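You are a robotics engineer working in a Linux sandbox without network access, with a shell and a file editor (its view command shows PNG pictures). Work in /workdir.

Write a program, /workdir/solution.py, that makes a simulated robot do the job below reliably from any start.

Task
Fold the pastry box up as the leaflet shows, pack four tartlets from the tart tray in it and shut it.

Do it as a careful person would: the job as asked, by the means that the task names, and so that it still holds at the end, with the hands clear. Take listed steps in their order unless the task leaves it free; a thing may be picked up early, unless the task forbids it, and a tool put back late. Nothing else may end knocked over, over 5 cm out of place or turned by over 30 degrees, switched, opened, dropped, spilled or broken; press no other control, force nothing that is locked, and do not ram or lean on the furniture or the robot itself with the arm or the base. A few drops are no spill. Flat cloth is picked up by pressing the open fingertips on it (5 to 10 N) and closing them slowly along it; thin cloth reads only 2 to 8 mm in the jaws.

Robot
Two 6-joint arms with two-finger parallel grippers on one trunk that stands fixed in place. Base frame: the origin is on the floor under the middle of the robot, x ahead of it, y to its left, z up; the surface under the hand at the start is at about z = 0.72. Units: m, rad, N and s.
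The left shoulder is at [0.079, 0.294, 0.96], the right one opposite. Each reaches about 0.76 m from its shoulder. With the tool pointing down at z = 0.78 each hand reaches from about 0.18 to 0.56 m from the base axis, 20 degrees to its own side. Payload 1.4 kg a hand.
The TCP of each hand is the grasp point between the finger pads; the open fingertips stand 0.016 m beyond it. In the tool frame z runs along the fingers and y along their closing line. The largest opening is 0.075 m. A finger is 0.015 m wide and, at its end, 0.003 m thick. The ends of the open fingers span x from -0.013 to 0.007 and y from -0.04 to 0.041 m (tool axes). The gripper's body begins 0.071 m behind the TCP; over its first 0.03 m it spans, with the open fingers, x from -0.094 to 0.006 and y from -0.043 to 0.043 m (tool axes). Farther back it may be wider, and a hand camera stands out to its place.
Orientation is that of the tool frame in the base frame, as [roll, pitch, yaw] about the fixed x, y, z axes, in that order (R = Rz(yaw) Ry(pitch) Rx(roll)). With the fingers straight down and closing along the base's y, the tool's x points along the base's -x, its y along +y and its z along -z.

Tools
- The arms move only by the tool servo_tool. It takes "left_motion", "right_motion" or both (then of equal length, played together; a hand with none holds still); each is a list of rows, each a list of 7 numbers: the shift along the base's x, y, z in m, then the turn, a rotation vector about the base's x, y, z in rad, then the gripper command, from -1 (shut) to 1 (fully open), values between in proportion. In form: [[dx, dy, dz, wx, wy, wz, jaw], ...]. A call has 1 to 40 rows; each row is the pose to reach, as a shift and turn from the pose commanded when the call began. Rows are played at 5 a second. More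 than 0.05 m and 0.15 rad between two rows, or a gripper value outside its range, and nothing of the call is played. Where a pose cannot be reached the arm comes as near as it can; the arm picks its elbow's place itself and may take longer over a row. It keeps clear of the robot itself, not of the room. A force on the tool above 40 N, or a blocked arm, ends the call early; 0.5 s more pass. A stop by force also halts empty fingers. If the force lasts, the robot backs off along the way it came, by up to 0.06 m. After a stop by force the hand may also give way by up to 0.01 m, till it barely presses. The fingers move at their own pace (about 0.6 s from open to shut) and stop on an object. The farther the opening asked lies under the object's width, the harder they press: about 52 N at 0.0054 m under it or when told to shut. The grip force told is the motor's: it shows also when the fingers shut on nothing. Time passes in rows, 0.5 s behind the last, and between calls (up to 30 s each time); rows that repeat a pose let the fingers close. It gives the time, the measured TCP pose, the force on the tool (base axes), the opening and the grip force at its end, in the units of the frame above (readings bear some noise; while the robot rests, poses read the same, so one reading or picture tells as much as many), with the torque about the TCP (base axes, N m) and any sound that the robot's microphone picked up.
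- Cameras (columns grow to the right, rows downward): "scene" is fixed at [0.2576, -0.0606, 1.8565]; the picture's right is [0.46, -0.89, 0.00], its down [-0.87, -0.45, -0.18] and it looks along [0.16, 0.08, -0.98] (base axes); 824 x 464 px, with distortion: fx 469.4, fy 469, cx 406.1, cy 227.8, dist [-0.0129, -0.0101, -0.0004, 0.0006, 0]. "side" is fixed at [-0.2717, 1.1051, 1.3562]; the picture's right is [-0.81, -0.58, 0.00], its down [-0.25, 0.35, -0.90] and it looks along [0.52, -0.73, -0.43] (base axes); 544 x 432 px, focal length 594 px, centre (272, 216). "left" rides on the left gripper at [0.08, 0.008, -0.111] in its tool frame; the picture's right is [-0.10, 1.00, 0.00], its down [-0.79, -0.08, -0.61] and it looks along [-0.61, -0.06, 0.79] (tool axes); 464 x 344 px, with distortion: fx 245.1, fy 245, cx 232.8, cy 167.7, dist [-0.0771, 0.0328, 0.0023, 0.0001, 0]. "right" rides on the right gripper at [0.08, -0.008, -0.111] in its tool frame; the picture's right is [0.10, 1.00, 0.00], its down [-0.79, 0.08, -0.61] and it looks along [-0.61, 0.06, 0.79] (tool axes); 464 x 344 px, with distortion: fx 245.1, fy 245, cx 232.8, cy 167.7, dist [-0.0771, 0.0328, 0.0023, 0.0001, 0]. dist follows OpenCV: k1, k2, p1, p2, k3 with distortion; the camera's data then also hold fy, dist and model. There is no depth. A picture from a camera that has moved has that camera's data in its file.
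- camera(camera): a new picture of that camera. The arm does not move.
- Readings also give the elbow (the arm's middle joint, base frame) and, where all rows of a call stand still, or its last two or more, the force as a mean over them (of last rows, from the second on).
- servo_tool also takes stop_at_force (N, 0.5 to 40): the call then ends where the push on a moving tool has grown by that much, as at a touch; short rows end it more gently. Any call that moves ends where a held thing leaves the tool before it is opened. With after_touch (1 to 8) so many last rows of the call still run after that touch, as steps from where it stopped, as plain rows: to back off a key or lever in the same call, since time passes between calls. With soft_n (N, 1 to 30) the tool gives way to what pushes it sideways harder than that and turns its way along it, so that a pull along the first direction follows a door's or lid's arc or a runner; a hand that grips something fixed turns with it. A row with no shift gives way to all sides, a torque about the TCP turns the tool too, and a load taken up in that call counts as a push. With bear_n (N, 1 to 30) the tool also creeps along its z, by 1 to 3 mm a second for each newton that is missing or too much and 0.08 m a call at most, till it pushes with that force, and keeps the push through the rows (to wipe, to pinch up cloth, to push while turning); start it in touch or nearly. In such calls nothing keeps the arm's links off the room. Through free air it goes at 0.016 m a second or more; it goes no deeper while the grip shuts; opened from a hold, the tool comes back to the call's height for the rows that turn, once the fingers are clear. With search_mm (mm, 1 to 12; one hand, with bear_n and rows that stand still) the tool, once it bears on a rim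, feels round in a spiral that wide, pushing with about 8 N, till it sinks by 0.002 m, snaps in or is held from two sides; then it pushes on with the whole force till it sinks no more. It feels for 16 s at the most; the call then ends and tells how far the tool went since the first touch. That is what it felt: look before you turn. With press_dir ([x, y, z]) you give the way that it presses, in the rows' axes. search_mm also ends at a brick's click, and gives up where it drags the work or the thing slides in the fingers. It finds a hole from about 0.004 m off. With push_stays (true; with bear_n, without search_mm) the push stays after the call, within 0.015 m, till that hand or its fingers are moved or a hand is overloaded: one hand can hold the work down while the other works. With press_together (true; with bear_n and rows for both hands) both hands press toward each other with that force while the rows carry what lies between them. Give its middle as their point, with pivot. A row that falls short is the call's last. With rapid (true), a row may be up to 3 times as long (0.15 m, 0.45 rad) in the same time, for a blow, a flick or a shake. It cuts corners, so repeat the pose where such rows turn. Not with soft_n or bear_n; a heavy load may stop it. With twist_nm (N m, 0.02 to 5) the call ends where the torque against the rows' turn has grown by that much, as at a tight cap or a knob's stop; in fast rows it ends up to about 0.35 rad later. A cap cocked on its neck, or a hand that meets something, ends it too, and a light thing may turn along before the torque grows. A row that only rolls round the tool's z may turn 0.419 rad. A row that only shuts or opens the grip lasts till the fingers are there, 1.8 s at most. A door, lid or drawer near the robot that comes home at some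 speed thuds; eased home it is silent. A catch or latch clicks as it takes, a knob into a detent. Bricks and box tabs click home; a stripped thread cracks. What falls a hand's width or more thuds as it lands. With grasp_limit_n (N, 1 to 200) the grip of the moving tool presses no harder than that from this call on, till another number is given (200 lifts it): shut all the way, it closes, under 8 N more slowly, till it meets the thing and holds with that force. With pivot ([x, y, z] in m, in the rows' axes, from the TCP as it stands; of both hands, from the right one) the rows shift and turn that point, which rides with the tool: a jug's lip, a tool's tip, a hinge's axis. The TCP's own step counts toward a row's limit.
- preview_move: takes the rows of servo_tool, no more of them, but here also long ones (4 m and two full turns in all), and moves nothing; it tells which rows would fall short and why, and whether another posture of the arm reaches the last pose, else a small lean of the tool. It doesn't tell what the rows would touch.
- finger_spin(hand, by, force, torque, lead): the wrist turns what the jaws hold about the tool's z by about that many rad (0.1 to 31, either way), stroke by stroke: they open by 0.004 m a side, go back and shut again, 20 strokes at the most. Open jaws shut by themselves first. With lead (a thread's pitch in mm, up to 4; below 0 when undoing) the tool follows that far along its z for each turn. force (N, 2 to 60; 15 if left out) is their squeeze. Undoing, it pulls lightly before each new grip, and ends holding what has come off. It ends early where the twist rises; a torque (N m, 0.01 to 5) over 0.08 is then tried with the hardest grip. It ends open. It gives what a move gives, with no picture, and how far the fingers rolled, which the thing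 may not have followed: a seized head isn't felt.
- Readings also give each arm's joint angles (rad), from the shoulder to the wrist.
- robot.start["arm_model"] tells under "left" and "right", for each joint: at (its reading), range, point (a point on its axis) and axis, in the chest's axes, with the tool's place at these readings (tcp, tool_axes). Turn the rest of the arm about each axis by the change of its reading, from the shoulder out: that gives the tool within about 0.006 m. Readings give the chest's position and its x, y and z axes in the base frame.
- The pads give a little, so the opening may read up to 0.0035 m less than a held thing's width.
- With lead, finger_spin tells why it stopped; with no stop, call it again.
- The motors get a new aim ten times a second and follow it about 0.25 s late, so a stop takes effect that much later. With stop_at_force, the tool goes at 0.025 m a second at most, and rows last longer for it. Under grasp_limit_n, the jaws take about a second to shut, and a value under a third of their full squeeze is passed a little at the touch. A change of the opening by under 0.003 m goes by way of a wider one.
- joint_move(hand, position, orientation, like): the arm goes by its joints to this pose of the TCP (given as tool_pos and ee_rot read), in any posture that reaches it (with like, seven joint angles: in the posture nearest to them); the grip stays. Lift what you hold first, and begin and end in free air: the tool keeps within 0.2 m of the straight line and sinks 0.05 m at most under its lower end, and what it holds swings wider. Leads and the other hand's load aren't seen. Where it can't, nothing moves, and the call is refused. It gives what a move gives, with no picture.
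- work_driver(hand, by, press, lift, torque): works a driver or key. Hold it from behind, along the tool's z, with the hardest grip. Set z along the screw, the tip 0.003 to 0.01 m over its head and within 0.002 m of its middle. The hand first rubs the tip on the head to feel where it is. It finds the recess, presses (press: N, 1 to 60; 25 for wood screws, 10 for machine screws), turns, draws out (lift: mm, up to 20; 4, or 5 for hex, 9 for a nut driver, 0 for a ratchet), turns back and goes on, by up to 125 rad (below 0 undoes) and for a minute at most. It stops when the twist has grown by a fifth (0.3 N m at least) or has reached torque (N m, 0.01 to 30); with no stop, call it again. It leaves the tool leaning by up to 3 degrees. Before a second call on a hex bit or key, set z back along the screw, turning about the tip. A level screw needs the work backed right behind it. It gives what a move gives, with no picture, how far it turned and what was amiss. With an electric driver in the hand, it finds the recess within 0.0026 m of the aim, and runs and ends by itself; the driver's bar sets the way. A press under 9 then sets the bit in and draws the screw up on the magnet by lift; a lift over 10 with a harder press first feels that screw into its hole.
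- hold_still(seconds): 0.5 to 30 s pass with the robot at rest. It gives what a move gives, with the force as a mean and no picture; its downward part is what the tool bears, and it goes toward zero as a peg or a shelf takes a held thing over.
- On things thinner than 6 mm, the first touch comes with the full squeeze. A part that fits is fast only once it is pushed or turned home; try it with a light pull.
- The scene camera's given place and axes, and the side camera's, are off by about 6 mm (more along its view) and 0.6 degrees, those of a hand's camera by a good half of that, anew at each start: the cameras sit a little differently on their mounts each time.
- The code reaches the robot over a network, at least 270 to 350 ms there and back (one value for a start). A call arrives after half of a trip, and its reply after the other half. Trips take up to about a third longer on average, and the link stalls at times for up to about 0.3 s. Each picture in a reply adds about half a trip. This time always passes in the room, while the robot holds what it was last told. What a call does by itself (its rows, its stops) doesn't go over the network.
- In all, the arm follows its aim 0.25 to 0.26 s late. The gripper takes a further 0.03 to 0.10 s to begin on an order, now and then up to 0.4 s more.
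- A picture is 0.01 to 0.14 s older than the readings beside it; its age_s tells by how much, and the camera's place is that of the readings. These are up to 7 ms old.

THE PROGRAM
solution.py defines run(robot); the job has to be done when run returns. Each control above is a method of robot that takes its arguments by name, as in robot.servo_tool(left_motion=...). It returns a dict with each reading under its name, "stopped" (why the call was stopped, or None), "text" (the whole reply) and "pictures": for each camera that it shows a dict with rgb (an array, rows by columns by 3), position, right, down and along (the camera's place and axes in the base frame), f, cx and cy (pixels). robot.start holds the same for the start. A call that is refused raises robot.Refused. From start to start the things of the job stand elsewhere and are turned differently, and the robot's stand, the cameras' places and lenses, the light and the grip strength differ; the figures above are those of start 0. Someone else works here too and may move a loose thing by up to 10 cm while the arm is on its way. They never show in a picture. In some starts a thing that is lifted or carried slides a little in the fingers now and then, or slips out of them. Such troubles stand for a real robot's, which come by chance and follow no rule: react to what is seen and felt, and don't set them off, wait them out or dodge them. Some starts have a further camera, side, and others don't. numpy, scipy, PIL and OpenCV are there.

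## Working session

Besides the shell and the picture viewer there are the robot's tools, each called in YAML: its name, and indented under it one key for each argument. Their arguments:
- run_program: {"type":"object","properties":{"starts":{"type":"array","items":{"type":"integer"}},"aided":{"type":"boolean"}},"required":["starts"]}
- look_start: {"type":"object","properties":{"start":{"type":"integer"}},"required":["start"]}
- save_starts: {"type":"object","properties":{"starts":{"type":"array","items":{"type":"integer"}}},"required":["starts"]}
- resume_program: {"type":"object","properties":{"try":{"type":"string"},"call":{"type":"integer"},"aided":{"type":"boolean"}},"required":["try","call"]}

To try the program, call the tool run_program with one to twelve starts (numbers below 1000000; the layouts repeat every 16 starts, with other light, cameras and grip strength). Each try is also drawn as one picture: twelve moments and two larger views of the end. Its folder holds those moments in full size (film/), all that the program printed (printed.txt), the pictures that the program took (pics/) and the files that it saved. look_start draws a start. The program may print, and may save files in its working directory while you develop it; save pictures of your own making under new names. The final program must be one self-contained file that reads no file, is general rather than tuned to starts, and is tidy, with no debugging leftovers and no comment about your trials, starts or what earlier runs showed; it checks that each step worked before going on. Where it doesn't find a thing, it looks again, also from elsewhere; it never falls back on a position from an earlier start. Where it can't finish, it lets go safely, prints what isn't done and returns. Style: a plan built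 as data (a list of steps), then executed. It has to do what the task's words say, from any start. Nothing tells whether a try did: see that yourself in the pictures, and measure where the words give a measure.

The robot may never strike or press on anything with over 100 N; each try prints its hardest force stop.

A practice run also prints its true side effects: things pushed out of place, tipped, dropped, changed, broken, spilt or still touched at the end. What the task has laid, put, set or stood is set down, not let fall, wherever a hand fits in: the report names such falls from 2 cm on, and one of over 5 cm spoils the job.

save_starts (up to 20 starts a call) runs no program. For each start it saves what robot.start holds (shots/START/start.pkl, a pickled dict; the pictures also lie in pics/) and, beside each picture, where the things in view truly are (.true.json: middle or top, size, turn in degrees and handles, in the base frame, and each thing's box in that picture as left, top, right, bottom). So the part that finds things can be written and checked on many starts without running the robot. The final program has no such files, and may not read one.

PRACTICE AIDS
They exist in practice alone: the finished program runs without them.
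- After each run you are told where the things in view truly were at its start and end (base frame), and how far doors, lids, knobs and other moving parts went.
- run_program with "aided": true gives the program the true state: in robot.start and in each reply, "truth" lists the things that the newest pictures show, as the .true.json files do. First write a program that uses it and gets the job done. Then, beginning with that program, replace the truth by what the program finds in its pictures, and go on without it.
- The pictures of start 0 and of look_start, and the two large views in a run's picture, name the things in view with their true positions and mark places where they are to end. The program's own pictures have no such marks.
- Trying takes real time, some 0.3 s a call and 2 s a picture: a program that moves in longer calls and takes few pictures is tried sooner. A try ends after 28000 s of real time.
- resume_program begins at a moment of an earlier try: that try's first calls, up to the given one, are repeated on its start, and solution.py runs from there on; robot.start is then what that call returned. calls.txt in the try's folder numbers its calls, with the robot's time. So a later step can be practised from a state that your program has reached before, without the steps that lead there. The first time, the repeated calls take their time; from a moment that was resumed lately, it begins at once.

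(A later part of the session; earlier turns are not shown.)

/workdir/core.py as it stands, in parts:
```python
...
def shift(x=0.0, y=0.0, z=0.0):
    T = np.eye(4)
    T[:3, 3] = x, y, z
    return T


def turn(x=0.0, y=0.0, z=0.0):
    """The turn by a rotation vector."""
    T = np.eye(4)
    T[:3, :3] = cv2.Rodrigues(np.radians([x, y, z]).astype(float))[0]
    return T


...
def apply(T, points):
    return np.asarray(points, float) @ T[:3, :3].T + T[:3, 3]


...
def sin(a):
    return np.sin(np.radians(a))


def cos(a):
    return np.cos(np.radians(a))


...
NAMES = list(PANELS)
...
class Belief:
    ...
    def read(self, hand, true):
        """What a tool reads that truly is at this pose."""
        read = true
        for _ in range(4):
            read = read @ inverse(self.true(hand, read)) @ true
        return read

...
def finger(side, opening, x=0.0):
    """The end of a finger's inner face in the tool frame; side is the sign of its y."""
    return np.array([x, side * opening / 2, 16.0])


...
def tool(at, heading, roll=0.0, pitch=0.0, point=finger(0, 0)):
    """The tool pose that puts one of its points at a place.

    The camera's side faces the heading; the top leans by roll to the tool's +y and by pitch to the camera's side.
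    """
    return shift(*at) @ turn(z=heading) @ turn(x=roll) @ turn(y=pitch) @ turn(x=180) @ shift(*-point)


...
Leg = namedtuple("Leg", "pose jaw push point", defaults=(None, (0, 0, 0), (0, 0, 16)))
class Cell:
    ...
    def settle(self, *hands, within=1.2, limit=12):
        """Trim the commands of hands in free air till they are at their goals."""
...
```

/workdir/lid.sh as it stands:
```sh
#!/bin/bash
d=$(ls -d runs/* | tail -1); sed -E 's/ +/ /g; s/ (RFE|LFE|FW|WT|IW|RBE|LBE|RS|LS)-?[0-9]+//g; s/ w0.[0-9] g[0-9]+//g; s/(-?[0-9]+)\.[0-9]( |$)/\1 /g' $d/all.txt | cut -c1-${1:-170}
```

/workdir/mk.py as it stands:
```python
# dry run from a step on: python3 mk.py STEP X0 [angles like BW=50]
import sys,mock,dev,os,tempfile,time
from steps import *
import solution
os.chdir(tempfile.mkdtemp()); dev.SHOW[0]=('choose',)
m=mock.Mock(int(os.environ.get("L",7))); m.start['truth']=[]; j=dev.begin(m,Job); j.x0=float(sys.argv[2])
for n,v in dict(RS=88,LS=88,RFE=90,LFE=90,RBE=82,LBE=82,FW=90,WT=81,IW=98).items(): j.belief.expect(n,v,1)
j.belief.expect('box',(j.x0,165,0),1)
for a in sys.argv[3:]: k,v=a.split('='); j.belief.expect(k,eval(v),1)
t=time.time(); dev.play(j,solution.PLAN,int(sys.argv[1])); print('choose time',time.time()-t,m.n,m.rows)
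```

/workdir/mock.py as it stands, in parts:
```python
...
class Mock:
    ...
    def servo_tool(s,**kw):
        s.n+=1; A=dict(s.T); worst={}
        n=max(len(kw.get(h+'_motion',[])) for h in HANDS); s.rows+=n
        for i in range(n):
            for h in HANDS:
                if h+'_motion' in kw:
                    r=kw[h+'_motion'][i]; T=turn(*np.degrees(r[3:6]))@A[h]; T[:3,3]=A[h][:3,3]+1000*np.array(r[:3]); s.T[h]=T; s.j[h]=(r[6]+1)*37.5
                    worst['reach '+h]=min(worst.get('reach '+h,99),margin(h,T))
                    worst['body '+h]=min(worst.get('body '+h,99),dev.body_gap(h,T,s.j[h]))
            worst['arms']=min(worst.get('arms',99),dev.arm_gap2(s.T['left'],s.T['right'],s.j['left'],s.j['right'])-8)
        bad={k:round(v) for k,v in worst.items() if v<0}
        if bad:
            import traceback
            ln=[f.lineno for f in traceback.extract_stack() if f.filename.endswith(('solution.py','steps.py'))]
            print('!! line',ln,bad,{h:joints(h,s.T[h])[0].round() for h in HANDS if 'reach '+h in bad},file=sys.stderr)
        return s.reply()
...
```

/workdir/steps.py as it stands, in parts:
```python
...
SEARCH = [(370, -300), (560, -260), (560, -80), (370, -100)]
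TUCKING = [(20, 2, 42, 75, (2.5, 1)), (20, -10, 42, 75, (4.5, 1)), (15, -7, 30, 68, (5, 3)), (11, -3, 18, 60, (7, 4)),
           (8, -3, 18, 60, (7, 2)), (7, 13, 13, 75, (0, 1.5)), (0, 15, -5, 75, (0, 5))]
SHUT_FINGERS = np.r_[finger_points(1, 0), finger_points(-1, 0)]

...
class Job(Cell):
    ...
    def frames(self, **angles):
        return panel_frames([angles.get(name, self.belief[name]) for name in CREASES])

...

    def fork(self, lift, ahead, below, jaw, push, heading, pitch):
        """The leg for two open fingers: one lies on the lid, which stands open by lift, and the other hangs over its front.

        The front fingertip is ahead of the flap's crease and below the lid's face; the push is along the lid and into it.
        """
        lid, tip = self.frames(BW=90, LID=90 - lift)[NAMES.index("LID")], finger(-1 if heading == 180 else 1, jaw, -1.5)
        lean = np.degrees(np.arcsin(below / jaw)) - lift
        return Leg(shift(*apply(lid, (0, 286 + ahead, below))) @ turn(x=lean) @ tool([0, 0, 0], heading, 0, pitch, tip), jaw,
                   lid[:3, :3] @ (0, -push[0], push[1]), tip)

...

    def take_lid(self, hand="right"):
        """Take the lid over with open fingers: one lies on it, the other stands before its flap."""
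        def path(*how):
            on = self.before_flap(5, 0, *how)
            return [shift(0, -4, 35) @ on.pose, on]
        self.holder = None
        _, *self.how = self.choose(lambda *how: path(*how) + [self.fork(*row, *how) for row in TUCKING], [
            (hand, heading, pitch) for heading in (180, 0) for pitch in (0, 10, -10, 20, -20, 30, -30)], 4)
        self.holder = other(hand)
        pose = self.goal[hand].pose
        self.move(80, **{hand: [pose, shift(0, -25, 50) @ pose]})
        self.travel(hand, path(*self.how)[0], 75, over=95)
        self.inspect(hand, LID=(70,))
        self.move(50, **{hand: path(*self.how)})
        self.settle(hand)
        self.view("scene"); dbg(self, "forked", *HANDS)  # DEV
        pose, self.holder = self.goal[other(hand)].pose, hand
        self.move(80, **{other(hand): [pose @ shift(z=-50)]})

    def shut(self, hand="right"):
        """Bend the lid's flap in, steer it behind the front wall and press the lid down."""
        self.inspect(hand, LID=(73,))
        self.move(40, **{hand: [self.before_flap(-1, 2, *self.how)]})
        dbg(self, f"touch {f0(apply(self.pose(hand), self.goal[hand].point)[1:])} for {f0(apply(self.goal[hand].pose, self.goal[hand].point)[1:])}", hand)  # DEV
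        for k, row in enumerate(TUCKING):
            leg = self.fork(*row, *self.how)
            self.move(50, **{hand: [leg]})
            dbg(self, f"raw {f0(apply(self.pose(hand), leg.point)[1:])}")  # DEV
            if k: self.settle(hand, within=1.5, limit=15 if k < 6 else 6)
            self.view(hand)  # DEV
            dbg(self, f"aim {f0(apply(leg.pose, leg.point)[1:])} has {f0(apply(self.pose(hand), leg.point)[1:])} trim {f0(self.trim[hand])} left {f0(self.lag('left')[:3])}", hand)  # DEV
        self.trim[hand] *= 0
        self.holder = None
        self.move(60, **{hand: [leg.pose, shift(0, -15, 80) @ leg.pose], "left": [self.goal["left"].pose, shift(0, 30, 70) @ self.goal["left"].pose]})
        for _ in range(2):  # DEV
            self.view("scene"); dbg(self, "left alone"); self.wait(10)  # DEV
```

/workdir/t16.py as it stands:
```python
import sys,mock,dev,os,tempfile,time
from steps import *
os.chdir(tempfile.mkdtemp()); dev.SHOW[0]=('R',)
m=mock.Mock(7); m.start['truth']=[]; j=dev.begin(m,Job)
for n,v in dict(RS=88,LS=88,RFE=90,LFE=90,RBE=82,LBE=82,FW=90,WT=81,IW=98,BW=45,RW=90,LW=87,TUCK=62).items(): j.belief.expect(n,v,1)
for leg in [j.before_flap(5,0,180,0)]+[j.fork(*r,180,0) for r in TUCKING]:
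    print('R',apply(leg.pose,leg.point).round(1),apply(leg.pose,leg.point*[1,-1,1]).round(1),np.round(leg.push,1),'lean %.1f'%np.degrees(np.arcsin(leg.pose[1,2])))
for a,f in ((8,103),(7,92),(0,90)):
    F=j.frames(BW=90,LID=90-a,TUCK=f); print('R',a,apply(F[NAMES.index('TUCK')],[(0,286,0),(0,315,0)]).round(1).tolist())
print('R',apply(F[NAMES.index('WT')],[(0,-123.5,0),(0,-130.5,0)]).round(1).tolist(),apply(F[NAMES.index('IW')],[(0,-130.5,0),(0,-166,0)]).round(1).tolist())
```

```bash
cd /workdir; python3 - <<'E'
s=open('steps.py').read()
a=s.index("    def fork("); b=s.index("    def take_lid(")
s=s[:a]+'''    def fork(self, lift, ahead, below, clear, push, heading, pitch):
        """The leg for two open fingers: one lies on the lid, which stands open by lift, and the other hangs over its front.

        The front fingertip is ahead of the flap's crease and below the lid's face; the hand is rolled by clear to
        lift the other finger off, and it pushes along the lid and into it.
        """
        lid, tip = self.frames(BW=90, LID=90 - lift)[NAMES.index("LID")], finger(-1 if heading == 180 else 1, 75, -1.5)
        lean = np.degrees(np.arcsin(below / 75)) + clear - lift
        return Leg(shift(*apply(lid, (0, 286 + ahead, below))) @ turn(x=lean) @ tool([0, 0, 0], heading, 0, pitch, tip), 75,
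                   lid[:3, :3] @ (0, -push[0], push[1]), tip)

    def before_flap(self, gap, force, *how):
        bend = self.belief["TUCK"]
        return self.fork(17, 29 * cos(bend) - 2 + 1.1 * gap, 29 * sin(bend) + 7.5, 0, (force, 1), *how)

'''+s[b:]
a=s.index("TUCKING = "); b=s.index("SHUT_FINGERS =")
s=s[:a]+'''TUCKING = [(20, 2, 42, 0, (2.5, 1)), (20, -6.5, 42, 0, (3.3, 1)), (16, 2, 17, 0, (4, 3)), (16, 1, 17, 6, (5, 0.5)), (15, -4, 17, 6, (10, 0.5)),
           (8, -4, 17, 6, (10, 0.5)), (7, 10, 13, 0, (0, 1)), (0, 12, -5, 0, (0, 5))]
'''+s[b:]
s=s.replace("if k: self.settle(hand, within=1.5, limit=15 if k < 6 else 6)","if k not in (0, 3): self.settle(hand, within=1.5, limit=10 if k < 7 else 5)\n            if k in (2, 5): self.trim[hand][[1, 3]] = 0")
open('steps.py','w').write(s)
E
python3 t16.py | head -9;for b in '(385,80,0)' '(355,130,0)'; do echo $b $(L=7 python3 mk.py 35 385 BW=45 RW=90 LW=87 TUCK=57 "box=$b" 2>&1 | grep -v "time" | cut -c1- | tr '\n' '|'); done
```

```text
R [  0.  -94.5  60.8] [  0.  -20.5  72.8] [ 0.  -0.3 -1. ] lean 9.2
R [  0.  -81.9  56.7] [ 0.  -9.2 74.9] [ 0.   2.  -1.8] lean 14.1
R [  0.  -73.9  53.8] [ 0.  -1.2 72. ] [ 0.   2.8 -2.1] lean 14.1
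R [  0.  -75.9  68.9] [ 0.  -1.  65.1] [ 0.  3. -4.] lean -2.9
R [  0.  -74.9  68.7] [ 0.  -0.  72.7] [ 0.   4.7 -1.9] lean 3.1
R [  0.  -70.6  64.6] [ 0.   4.2 69.9] [ 0.   9.5 -3.1] lean 4.1
R [  0.  -72.6  45.2] [ 0.   1.  59.7] [ 0.   9.8 -1.9] lean 11.1
R [  0.  -86.1  48.1] [  0.  -11.2  52. ] [ 0.  -0.1 -1. ] lean 3.0
R [  0. -88.  45.] [  0.  -13.2  40. ] [ 0. -0. -5.] lean -3.8
(385,80,0) !! line [794, 61] {'arms': -4} {}|!! line [794, 61] {'arms': -7} {}|!! line [796, 61] {'arms': -17} {}|!! line [796, 61] {'arms': -17} {}|!! line [796, 61] {'arms': -17} {}|!! line [794, 61] {'arms': -21} {}|!! line [796, 61] {'arms': -21} {}|!! line [796, 61] {'arms': -21} {}|!! line [796, 61] {'arms': -21} {}|!! line [794, 61] {'arms': -20} {}|choose right 180 45 0 slack 7|choose left 180 0 slack 11|choose right 180 10 slack 14|choose left 90 -26 0 slack 8|
(355,130,0) !! line [794, 61] {'arms': -8} {}|!! line [794, 61] {'arms': -11} {}|!! line [796, 61] {'reach right': -1, 'arms': -13} {'right': array([54., 63., 43., 59., 86., 55.])}|!! line [796, 61] {'reach right': -1, 'arms': -13} {'right': array([54., 64., 43., 59., 86., 55.])}|!! line [796, 61] {'reach right': -1, 'arms': -13} {'right': array([54., 64., 43., 59., 86., 55.])}|!! line [794, 61] {'arms': -17} {}|!! line [796, 61] {'arms': -17} {}|!! line [796, 61] {'arms': -17} {}|!! line [796, 61] {'arms': -17} {}|!! line [794, 61] {'arms': -22} {}|choose right 180 45 0 slack 7|choose left 180 0 slack 5|choose right 180 10 slack 4|choose left 90 -26 0 slack 8|
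```

resume_program:
  try: "089_start7"
  call: 448
  aided: true

```text
start 7: the program ran to its end; ended at 1166 s after 73 calls; force stops 0; side effects: tart box lid is still touched; picture: runs/094_start7/film.png
truly, at the start (base frame, m): pastry box middle [0.352, -0.018, 0.721], turned -15.0 degrees; tartlet middle [0.374, -0.299, 0.733], turned 121.0 degrees; pastry box inside top [0.352, -0.016, 0.723], turned -15.0 degrees; tartlet middle [0.521, -0.337, 0.733], turned 75.0 degrees; tartlet middle [0.299, -0.287, 0.733], turned 144.0 degrees; tartlet middle [0.446, -0.326, 0.733], turned 98.0 degrees; pastry box left side middle [0.255, 0.008, 0.721], turned to 0.0 degrees (shut 90.0, open 0.0); pastry box left front ear middle [0.227, -0.094, 0.721], turned to 0.0 degrees (shut 90.0, open 0.0); tart tray middle [0.41, -0.312, 0.724], turned 75.0 degrees; pastry box front wall middle [0.324, -0.12, 0.721], turned to -0.0 degrees (shut 90.0, open 0.0); hopper lid middle [0.36, -0.507, 0.736], turned -90.0 degrees; pastry box wall top middle [0.318, -0.141, 0.721], turned to 0.0 degrees (shut 90.0, open 0.0); pastry box inner wall middle [0.313, -0.161, 0.721], turned to 0.0 degrees (shut 90.0, open 0.0); pastry box left back ear middle [0.283, 0.109, 0.721], turned to 0.0 degrees (shut 90.0, open 0.0); pastry box back wall middle [0.379, 0.084, 0.721], turned to -0.0 degrees (shut 90.0, open 0.0); pastry box right side middle [0.448, -0.044, 0.721], turned to 0.0 degrees (shut 90.0, open 0.0)
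truly, at the end (base frame, m): pastry box middle [0.371, 0.045, 0.721], turned 1.0 degrees; tartlet middle [0.406, 0.084, 0.732], turned 114.0 degrees; tartlet middle [0.34, 0.08, 0.732], turned 127.0 degrees; tartlet middle [0.405, 0.014, 0.732], turned -105.0 degrees; tartlet middle [0.34, 0.015, 0.732], turned -168.0 degrees; pastry box lid flap middle [0.372, -0.009, 0.843], turned to 64.2 degrees (shut 90.0, open 0.0); pastry box back wall middle [0.37, 0.135, 0.74], turned to 79.7 degrees (shut 90.0, open 0.0); pastry box lid middle [0.371, 0.071, 0.804], turned to 65.8 degrees (shut 90.0, open 0.0); pastry box left back ear middle [0.309, 0.128, 0.74], turned to 88.4 degrees (shut 90.0, open 0.0); pastry box wall top middle [0.372, -0.039, 0.759], turned to 85.1 degrees (shut 90.0, open 0.0); pastry box right back ear middle [0.431, 0.129, 0.74], turned to 88.6 degrees (shut 90.0, open 0.0); pastry box inner wall middle [0.372, -0.035, 0.741], turned to 93.7 degrees (shut 90.0, open 0.0); pastry box front wall middle [0.372, -0.042, 0.74], turned to 89.2 degrees (shut 90.0, open 0.0); pastry box left lid wing middle [0.293, 0.06, 0.794], turned to 86.4 degrees (shut 90.0, open 0.0); pastry box right side middle [0.453, 0.046, 0.74], turned to 89.6 degrees (shut 90.0, open 0.0); pastry box left side middle [0.289, 0.044, 0.74], turned to 88.4 degrees (shut 90.0, open 0.0)
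truly, parts that move: pastry box left side turns from 90 (shut) to 0 (open) degrees: 0 at the start, 0 to 88.5 on the way, 88.4 at the end; pastry box left front ear turns from 90 (shut) to 0 (open) degrees: 0 at the start, 0 to 89.4 on the way, 89.4 at the end; pastry box front wall turns from 90 (shut) to 0 (open) degrees: -0 at the start, -0 to 89.2 on the way, 89.2 at the end; pastry box wall top turns from 90 (shut) to 0 (open) degrees: 0 at the start, 0 to 85.1 on the way, 85.1 at the end; pastry box inner wall turns from 90 (shut) to 0 (open) degrees: 0 at the start, 0 to 93.8 on the way, 93.7 at the end; pastry box left back ear turns from 90 (shut) to 0 (open) degrees: 0 at the start, 0 to 90 on the way, 88.4 at the end; pastry box back wall turns from 90 (shut) to 0 (open) degrees: -0 at the start, -0 to 90.7 on the way, 79.7 at the end; pastry box right side turns from 90 (shut) to 0 (open) degrees: 0 at the start, 0 to 89.8 on the way, 89.6 at the end
```

```bash
cd /workdir; ./lid.sh 200 | tail -24
```

```text
473 see 0.95 d2 | box -3 2 1 y-0 t0 BW90 LID73 LW86 TUCK62 
478 propped | l 2 96 2 F -3 4 18 w69 | box -3 -3 1 y-0 t0 BW91 LID72 LW86 TUCK62 
== step 38 prop_back [] call 479 t1101 | box -3 -3 1 y-0 t0 BW91 LID72 LW86 TUCK62 
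480 see 0.90 d0 | box -3 -0 1 y-0 t0 BW91 LID72 LW86 TUCK62 
481 touch -88 60 for -88 59 | r -2 -50 66 F -2 -3 2 w74 | box -3 -1 1 y-0 t0 BW91 LID72 LW86 TUCK66 
482 raw -81 52 | box -3 -0 1 y-0 t0 BW91 LID72 LW86 TUCK82 
483 aim -82 57 has -81 52 trim 1 3 0 0 -0 0 left -3 -3 0 | r -2 -44 61 F 1 -0 0 w74 | box -3 -0 1 y-0 t0 BW91 LID72 LW86 TUCK82 
484 raw -70 52 | box -3 -1 1 y-0 t0 BW90 LID70 LW86 TUCK97 
488 aim -74 54 has -71 54 trim 2 -6 -1 -1 -0 -0 left -3 -3 0 | r -1 -34 63 F -4 -3 2 w74 | box -3 -1 1 y-0 t0 BW90 LID68 LW86 TUCK95 
489 raw -66 86 | box -3 -1 1 y-0 t0 BW90 LID57 LW86 TUCK96 
493 aim -76 69 has -72 68 trim 0 0 -10 0 -0 -0 left -3 -3 0 | r -0 -35 66 F 2 -1 6 w74 | box -3 -1 1 y-0 t0 BW90 LID73 LW86 TUCK103 
494 raw -73 54 | box -3 -0 1 y-0 t0 BW90 LID78 LW86 TUCK103 
495 aim -75 69 has -73 54 trim 0 0 -10 0 -0 -0 left -3 -3 0 | r -0 -35 56 F 4 -2 1 w74 | box -3 -0 1 y-0 t0 BW90 LID78 LW86 TUCK103 
496 raw -71 53 | box -3 -0 1 y-0 t0 BW90 LID79 LW86 TUCK104 
500 aim -71 65 has -68 67 trim -1 -2 8 -0 0 1 left -3 -3 0 | r -1 -30 70 F -0 -8 2 w74 | box -3 -0 1 y-0 t0 BW90 LID74 LW86 TUCK109 
501 raw -70 52 | box -3 -0 1 y-0 t0 BW90 LID80 LW86 TUCK110 
505 aim -73 45 has -70 48 trim -3 0 -2 0 1 0 left -3 -3 0 | r -1 -33 55 F -1 -9 3 w74 | box -4 -0 1 y-0 t0 BW90 LID80 LW86 TUCK110 
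506 raw -82 50 | box -4 -1 1 y-0 t0 BW90 LID80 LW86 TUCK90 
510 aim -86 48 has -83 51 trim -6 -10 -10 -3 1 0 left -3 -3 0 | r 0 -45 53 F 3 3 4 w74 | box -4 -1 1 y-0 t0 BW90 LID80 LW86 TUCK90 
511 raw -82 56 | box -4 -1 1 y-0 t0 BW90 LID80 LW86 TUCK90 
515 aim -88 45 has -82 59 trim -5 -5 -5 -3 1 0 left -3 -3 0 | r -1 -44 56 F 2 0 12 w74 | box -4 -1 1 y-0 t0 BW90 LID80 LW86 TUCK90 
517 left alone | box -4 -3 1 y-0 t0 BW80 LID66 LW86 TUCK64 
519 left alone | box -4 -3 1 y-0 t0 BW80 LID66 LW86 TUCK64 
== step 39 shut [] call 521 t1166 | box -4 -3 1 y-0 t0 BW80 LID66 LW86 TUCK64 
```

```bash
cd /workdir; python3 - <<'E'
s=open('steps.py').read()
a=s.index("TUCKING = "); b=s.index("SHUT_FINGERS =")
s=s[:a]+'''TUCKING = [(20, 2, 42, 0, (2.5, 1)), (20, -6.5, 42, 0, (3.1, 1)), (16, 2, 17, 0, (4, 5)), (14, -4, 18, 6, (8, 0.5)),
           (5.5, -4, 18, 6, (8, 1)), (5.5, 6, 18, 6, (0, 0.5)), (4, 9, 3, 0, (0, 4)), (0, 12, -5, 0, (0, 5))]
'''+s[b:]
s=s.replace("if k not in (0, 3): self.settle(hand, within=1.5, limit=10 if k < 7 else 5)\n            if k in (2, 5): self.trim[hand][[1, 3]] = 0",
"if k not in (0, 3, 5): self.settle(hand, within=1.5, limit=10 if k < 7 else 5)\n            if k in (2, 4): self.trim[hand] *= 0")
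open('steps.py','w').write(s)
E
python3 t16.py | head -9
```

```text
R [  0.  -94.5  60.8] [  0.  -20.5  72.8] [ 0.  -0.3 -1. ] lean 9.2
R [  0.  -81.9  56.7] [ 0.  -9.2 74.9] [ 0.   2.  -1.8] lean 14.1
R [  0.  -73.9  53.8] [ 0.  -1.2 72. ] [ 0.   2.6 -2. ] lean 14.1
R [  0.  -75.9  68.9] [ 0.  -1.  65.1] [ 0.   2.5 -5.9] lean -2.9
R [  0.  -71.3  60.8] [ 0.   3.3 68.5] [ 0.   7.6 -2.4] lean 5.9
R [  0.  -72.9  37.3] [ 0.  -0.2 55.9] [ 0.   7.9 -1.8] lean 14.4
R [  0.  -82.8  38.2] [  0.  -10.2  56.9] [ 0.  -0.  -0.5] lean 14.4
R [  0.  -84.7  49. ] [ 0.  -9.7 46.7] [ 0.  -0.3 -4. ] lean -1.7
R [  0. -88.  45.] [  0.  -13.2  40. ] [ 0. -0. -5.] lean -3.8
```

resume_program:
  try: "089_start7"
  call: 448
  aided: true

```text
start 7: the program ran to its end; ended at 1162 s after 70 calls; force stops 0; side effects: none; picture: runs/095_start7/film.png
truly, at the start (base frame, m): pastry box middle [0.352, -0.018, 0.721], turned -15.0 degrees; tartlet middle [0.374, -0.299, 0.733], turned 121.0 degrees; pastry box inside top [0.352, -0.016, 0.723], turned -15.0 degrees; tartlet middle [0.521, -0.337, 0.733], turned 75.0 degrees; tartlet middle [0.299, -0.287, 0.733], turned 144.0 degrees; tartlet middle [0.446, -0.326, 0.733], turned 98.0 degrees; pastry box left side middle [0.255, 0.008, 0.721], turned to 0.0 degrees (shut 90.0, open 0.0); pastry box left front ear middle [0.227, -0.094, 0.721], turned to 0.0 degrees (shut 90.0, open 0.0); tart tray middle [0.41, -0.312, 0.724], turned 75.0 degrees; pastry box front wall middle [0.324, -0.12, 0.721], turned to -0.0 degrees (shut 90.0, open 0.0); hopper lid middle [0.36, -0.507, 0.736], turned -90.0 degrees; pastry box wall top middle [0.318, -0.141, 0.721], turned to 0.0 degrees (shut 90.0, open 0.0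); pastry box inner wall middle [0.313, -0.161, 0.721], turned to 0.0 degrees (shut 90.0, open 0.0); pastry box left back ear middle [0.283, 0.109, 0.721], turned to 0.0 degrees (shut 90.0, open 0.0); pastry box back wall middle [0.379, 0.084, 0.721], turned to -0.0 degrees (shut 90.0, open 0.0); pastry box right side middle [0.448, -0.044, 0.721], turned to 0.0 degrees (shut 90.0, open 0.0)
truly, at the end (base frame, m): pastry box middle [0.371, 0.044, 0.721], turned 0.0 degrees; tartlet middle [0.406, 0.082, 0.732], turned 114.0 degrees; pastry box inside top [0.371, 0.045, 0.723], turned 0.0 degrees; tartlet middle [0.341, 0.079, 0.732], turned 127.0 degrees; tartlet middle [0.405, 0.012, 0.732], turned -105.0 degrees; tartlet middle [0.34, 0.013, 0.732], turned -168.0 degrees; pastry box back wall middle [0.371, 0.132, 0.74], turned to 86.1 degrees (shut 90.0, open 0.0); pastry box wall top middle [0.372, -0.04, 0.759], turned to 85.6 degrees (shut 90.0, open 0.0); pastry box left back ear middle [0.31, 0.127, 0.74], turned to 89.5 degrees (shut 90.0, open 0.0); pastry box right back ear middle [0.431, 0.128, 0.74], turned to 89.2 degrees (shut 90.0, open 0.0); pastry box lid flap middle [0.372, -0.031, 0.743], turned to 84.7 degrees (shut 90.0, open 0.0); pastry box lid middle [0.371, 0.051, 0.758], turned to 94.2 degrees (shut 90.0, open 0.0); pastry box inner wall middle [0.372, -0.036, 0.741], turned to 93.3 degrees (shut 90.0, open 0.0); pastry box front wall middle [0.372, -0.043, 0.74], turned to 89.2 degrees (shut 90.0, open 0.0); pastry box left lid wing middle [0.294, 0.048, 0.744], turned to 86.7 degrees (shut 90.0, open 0.0); pastry box left side middle [0.29, 0.043, 0.74], turned to 89.0 degrees (shut 90.0, open 0.0)
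truly, parts that move: pastry box left side turns from 90 (shut) to 0 (open) degrees: 0 at the start, 0 to 89 on the way, 89 at the end; pastry box left front ear turns from 90 (shut) to 0 (open) degrees: 0 at the start, 0 to 89.4 on the way, 89.4 at the end; pastry box front wall turns from 90 (shut) to 0 (open) degrees: -0 at the start, -0 to 89.2 on the way, 89.2 at the end; pastry box wall top turns from 90 (shut) to 0 (open) degrees: 0 at the start, 0 to 85.6 on the way, 85.6 at the end; pastry box inner wall turns from 90 (shut) to 0 (open) degrees: 0 at the start, 0 to 93.8 on the way, 93.3 at the end; pastry box left back ear turns from 90 (shut) to 0 (open) degrees: 0 at the start, 0 to 90 on the way, 89.5 at the end; pastry box back wall turns from 90 (shut) to 0 (open) degrees: -0 at the start, -0 to 90.7 on the way, 86.1 at the end; pastry box right side turns from 90 (shut) to 0 (open) degrees: 0 at the start, 0 to 89.8 on the way, 89.7 at the end
```

```bash
cd /workdir; ./lid.sh 200 | tail -21
```

```text
480 see 0.88 d0 | box -3 -2 1 y-1 t0 BW90 LID72 LW86 TUCK62 
481 touch -89 61 for -88 59 | r -2 -52 66 F -3 -5 2 w75 | box -3 -2 1 y-1 t0 BW90 LID72 LW86 TUCK63 
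482 raw -84 53 | box -3 -2 1 y-1 t0 BW90 LID73 LW86 TUCK75 
483 aim -82 57 has -84 53 trim 1 3 -1 -0 -0 -0 left 0 -2 -0 | r -1 -47 61 F 2 -1 1 w75 | box -3 -2 1 y-1 t0 BW90 LID73 LW86 TUCK76 
484 raw -73 52 | box -3 -2 1 y-1 t0 BW90 LID71 LW86 TUCK95 
488 aim -74 54 has -73 52 trim 2 -1 3 0 0 0 left 0 -2 -0 | r -1 -36 61 F 0 -1 1 w75 | box -3 -2 1 y-1 t0 BW90 LID71 LW86 TUCK96 
489 raw -73 70 | box -3 -2 1 y-1 t0 BW90 LID70 LW86 TUCK102 
493 aim -76 69 has -75 67 trim 0 -0 0 -0 -0 -0 left 0 -2 -0 | r -0 -37 65 F 2 1 4 w75 | box -3 -2 1 y-1 t0 BW90 LID74 LW86 TUCK100 
494 raw -72 55 | box -3 -2 1 y-1 t0 BW90 LID79 LW86 TUCK105 
495 aim -71 61 has -72 55 trim 0 -0 0 -0 -0 -0 left 0 -2 -0 | r -0 -34 58 F 4 -4 0 w75 | box -3 -2 1 y-1 t0 BW90 LID79 LW86 TUCK105 
496 raw -72 35 | box -3 -2 1 y-1 t0 BW90 LID86 LW86 TUCK107 
500 aim -73 37 has -72 37 trim -0 -0 0 -0 0 0 left 0 -2 -0 | r -0 -35 46 F 0 -7 0 w75 | box -3 -2 1 y-1 t0 BW90 LID85 LW86 TUCK107 
501 raw -82 39 | box -4 -5 1 y-1 t0 BW85 LID90 LW86 TUCK88 
502 aim -83 38 has -82 39 trim -0 -0 0 -0 0 0 left 0 -2 -0 | r 0 -45 48 F 3 3 0 w74 | box -4 -5 1 y-1 t0 BW85 LID90 LW86 TUCK88 
503 raw -85 45 | box -3 -6 1 y-1 t0 BW86 LID92 LW86 TUCK86 
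507 aim -85 49 has -85 47 trim -0 0 8 -0 -0 -0 left 0 -2 -0 | r -0 -47 45 F 2 1 1 w75 | box -3 -6 1 y-1 t0 BW86 LID92 LW86 TUCK86 
508 raw -84 47 | box -3 -6 1 y-1 t0 BW86 LID92 LW86 TUCK86 
512 aim -88 45 has -85 44 trim -2 -5 4 -2 0 0 left 0 -2 -0 | r -1 -47 41 F 2 1 1 w75 | box -3 -6 1 y-1 t0 BW86 LID94 LW87 TUCK85 
514 left alone | box -4 -6 1 y-1 t0 BW86 LID94 LW87 TUCK85 
516 left alone | box -4 -6 1 y-1 t0 BW86 LID94 LW87 TUCK85 
== step 39 shut [] call 518 t1162 | box -4 -6 1 y-1 t0 BW86 LID94 LW87 TUCK85 
```

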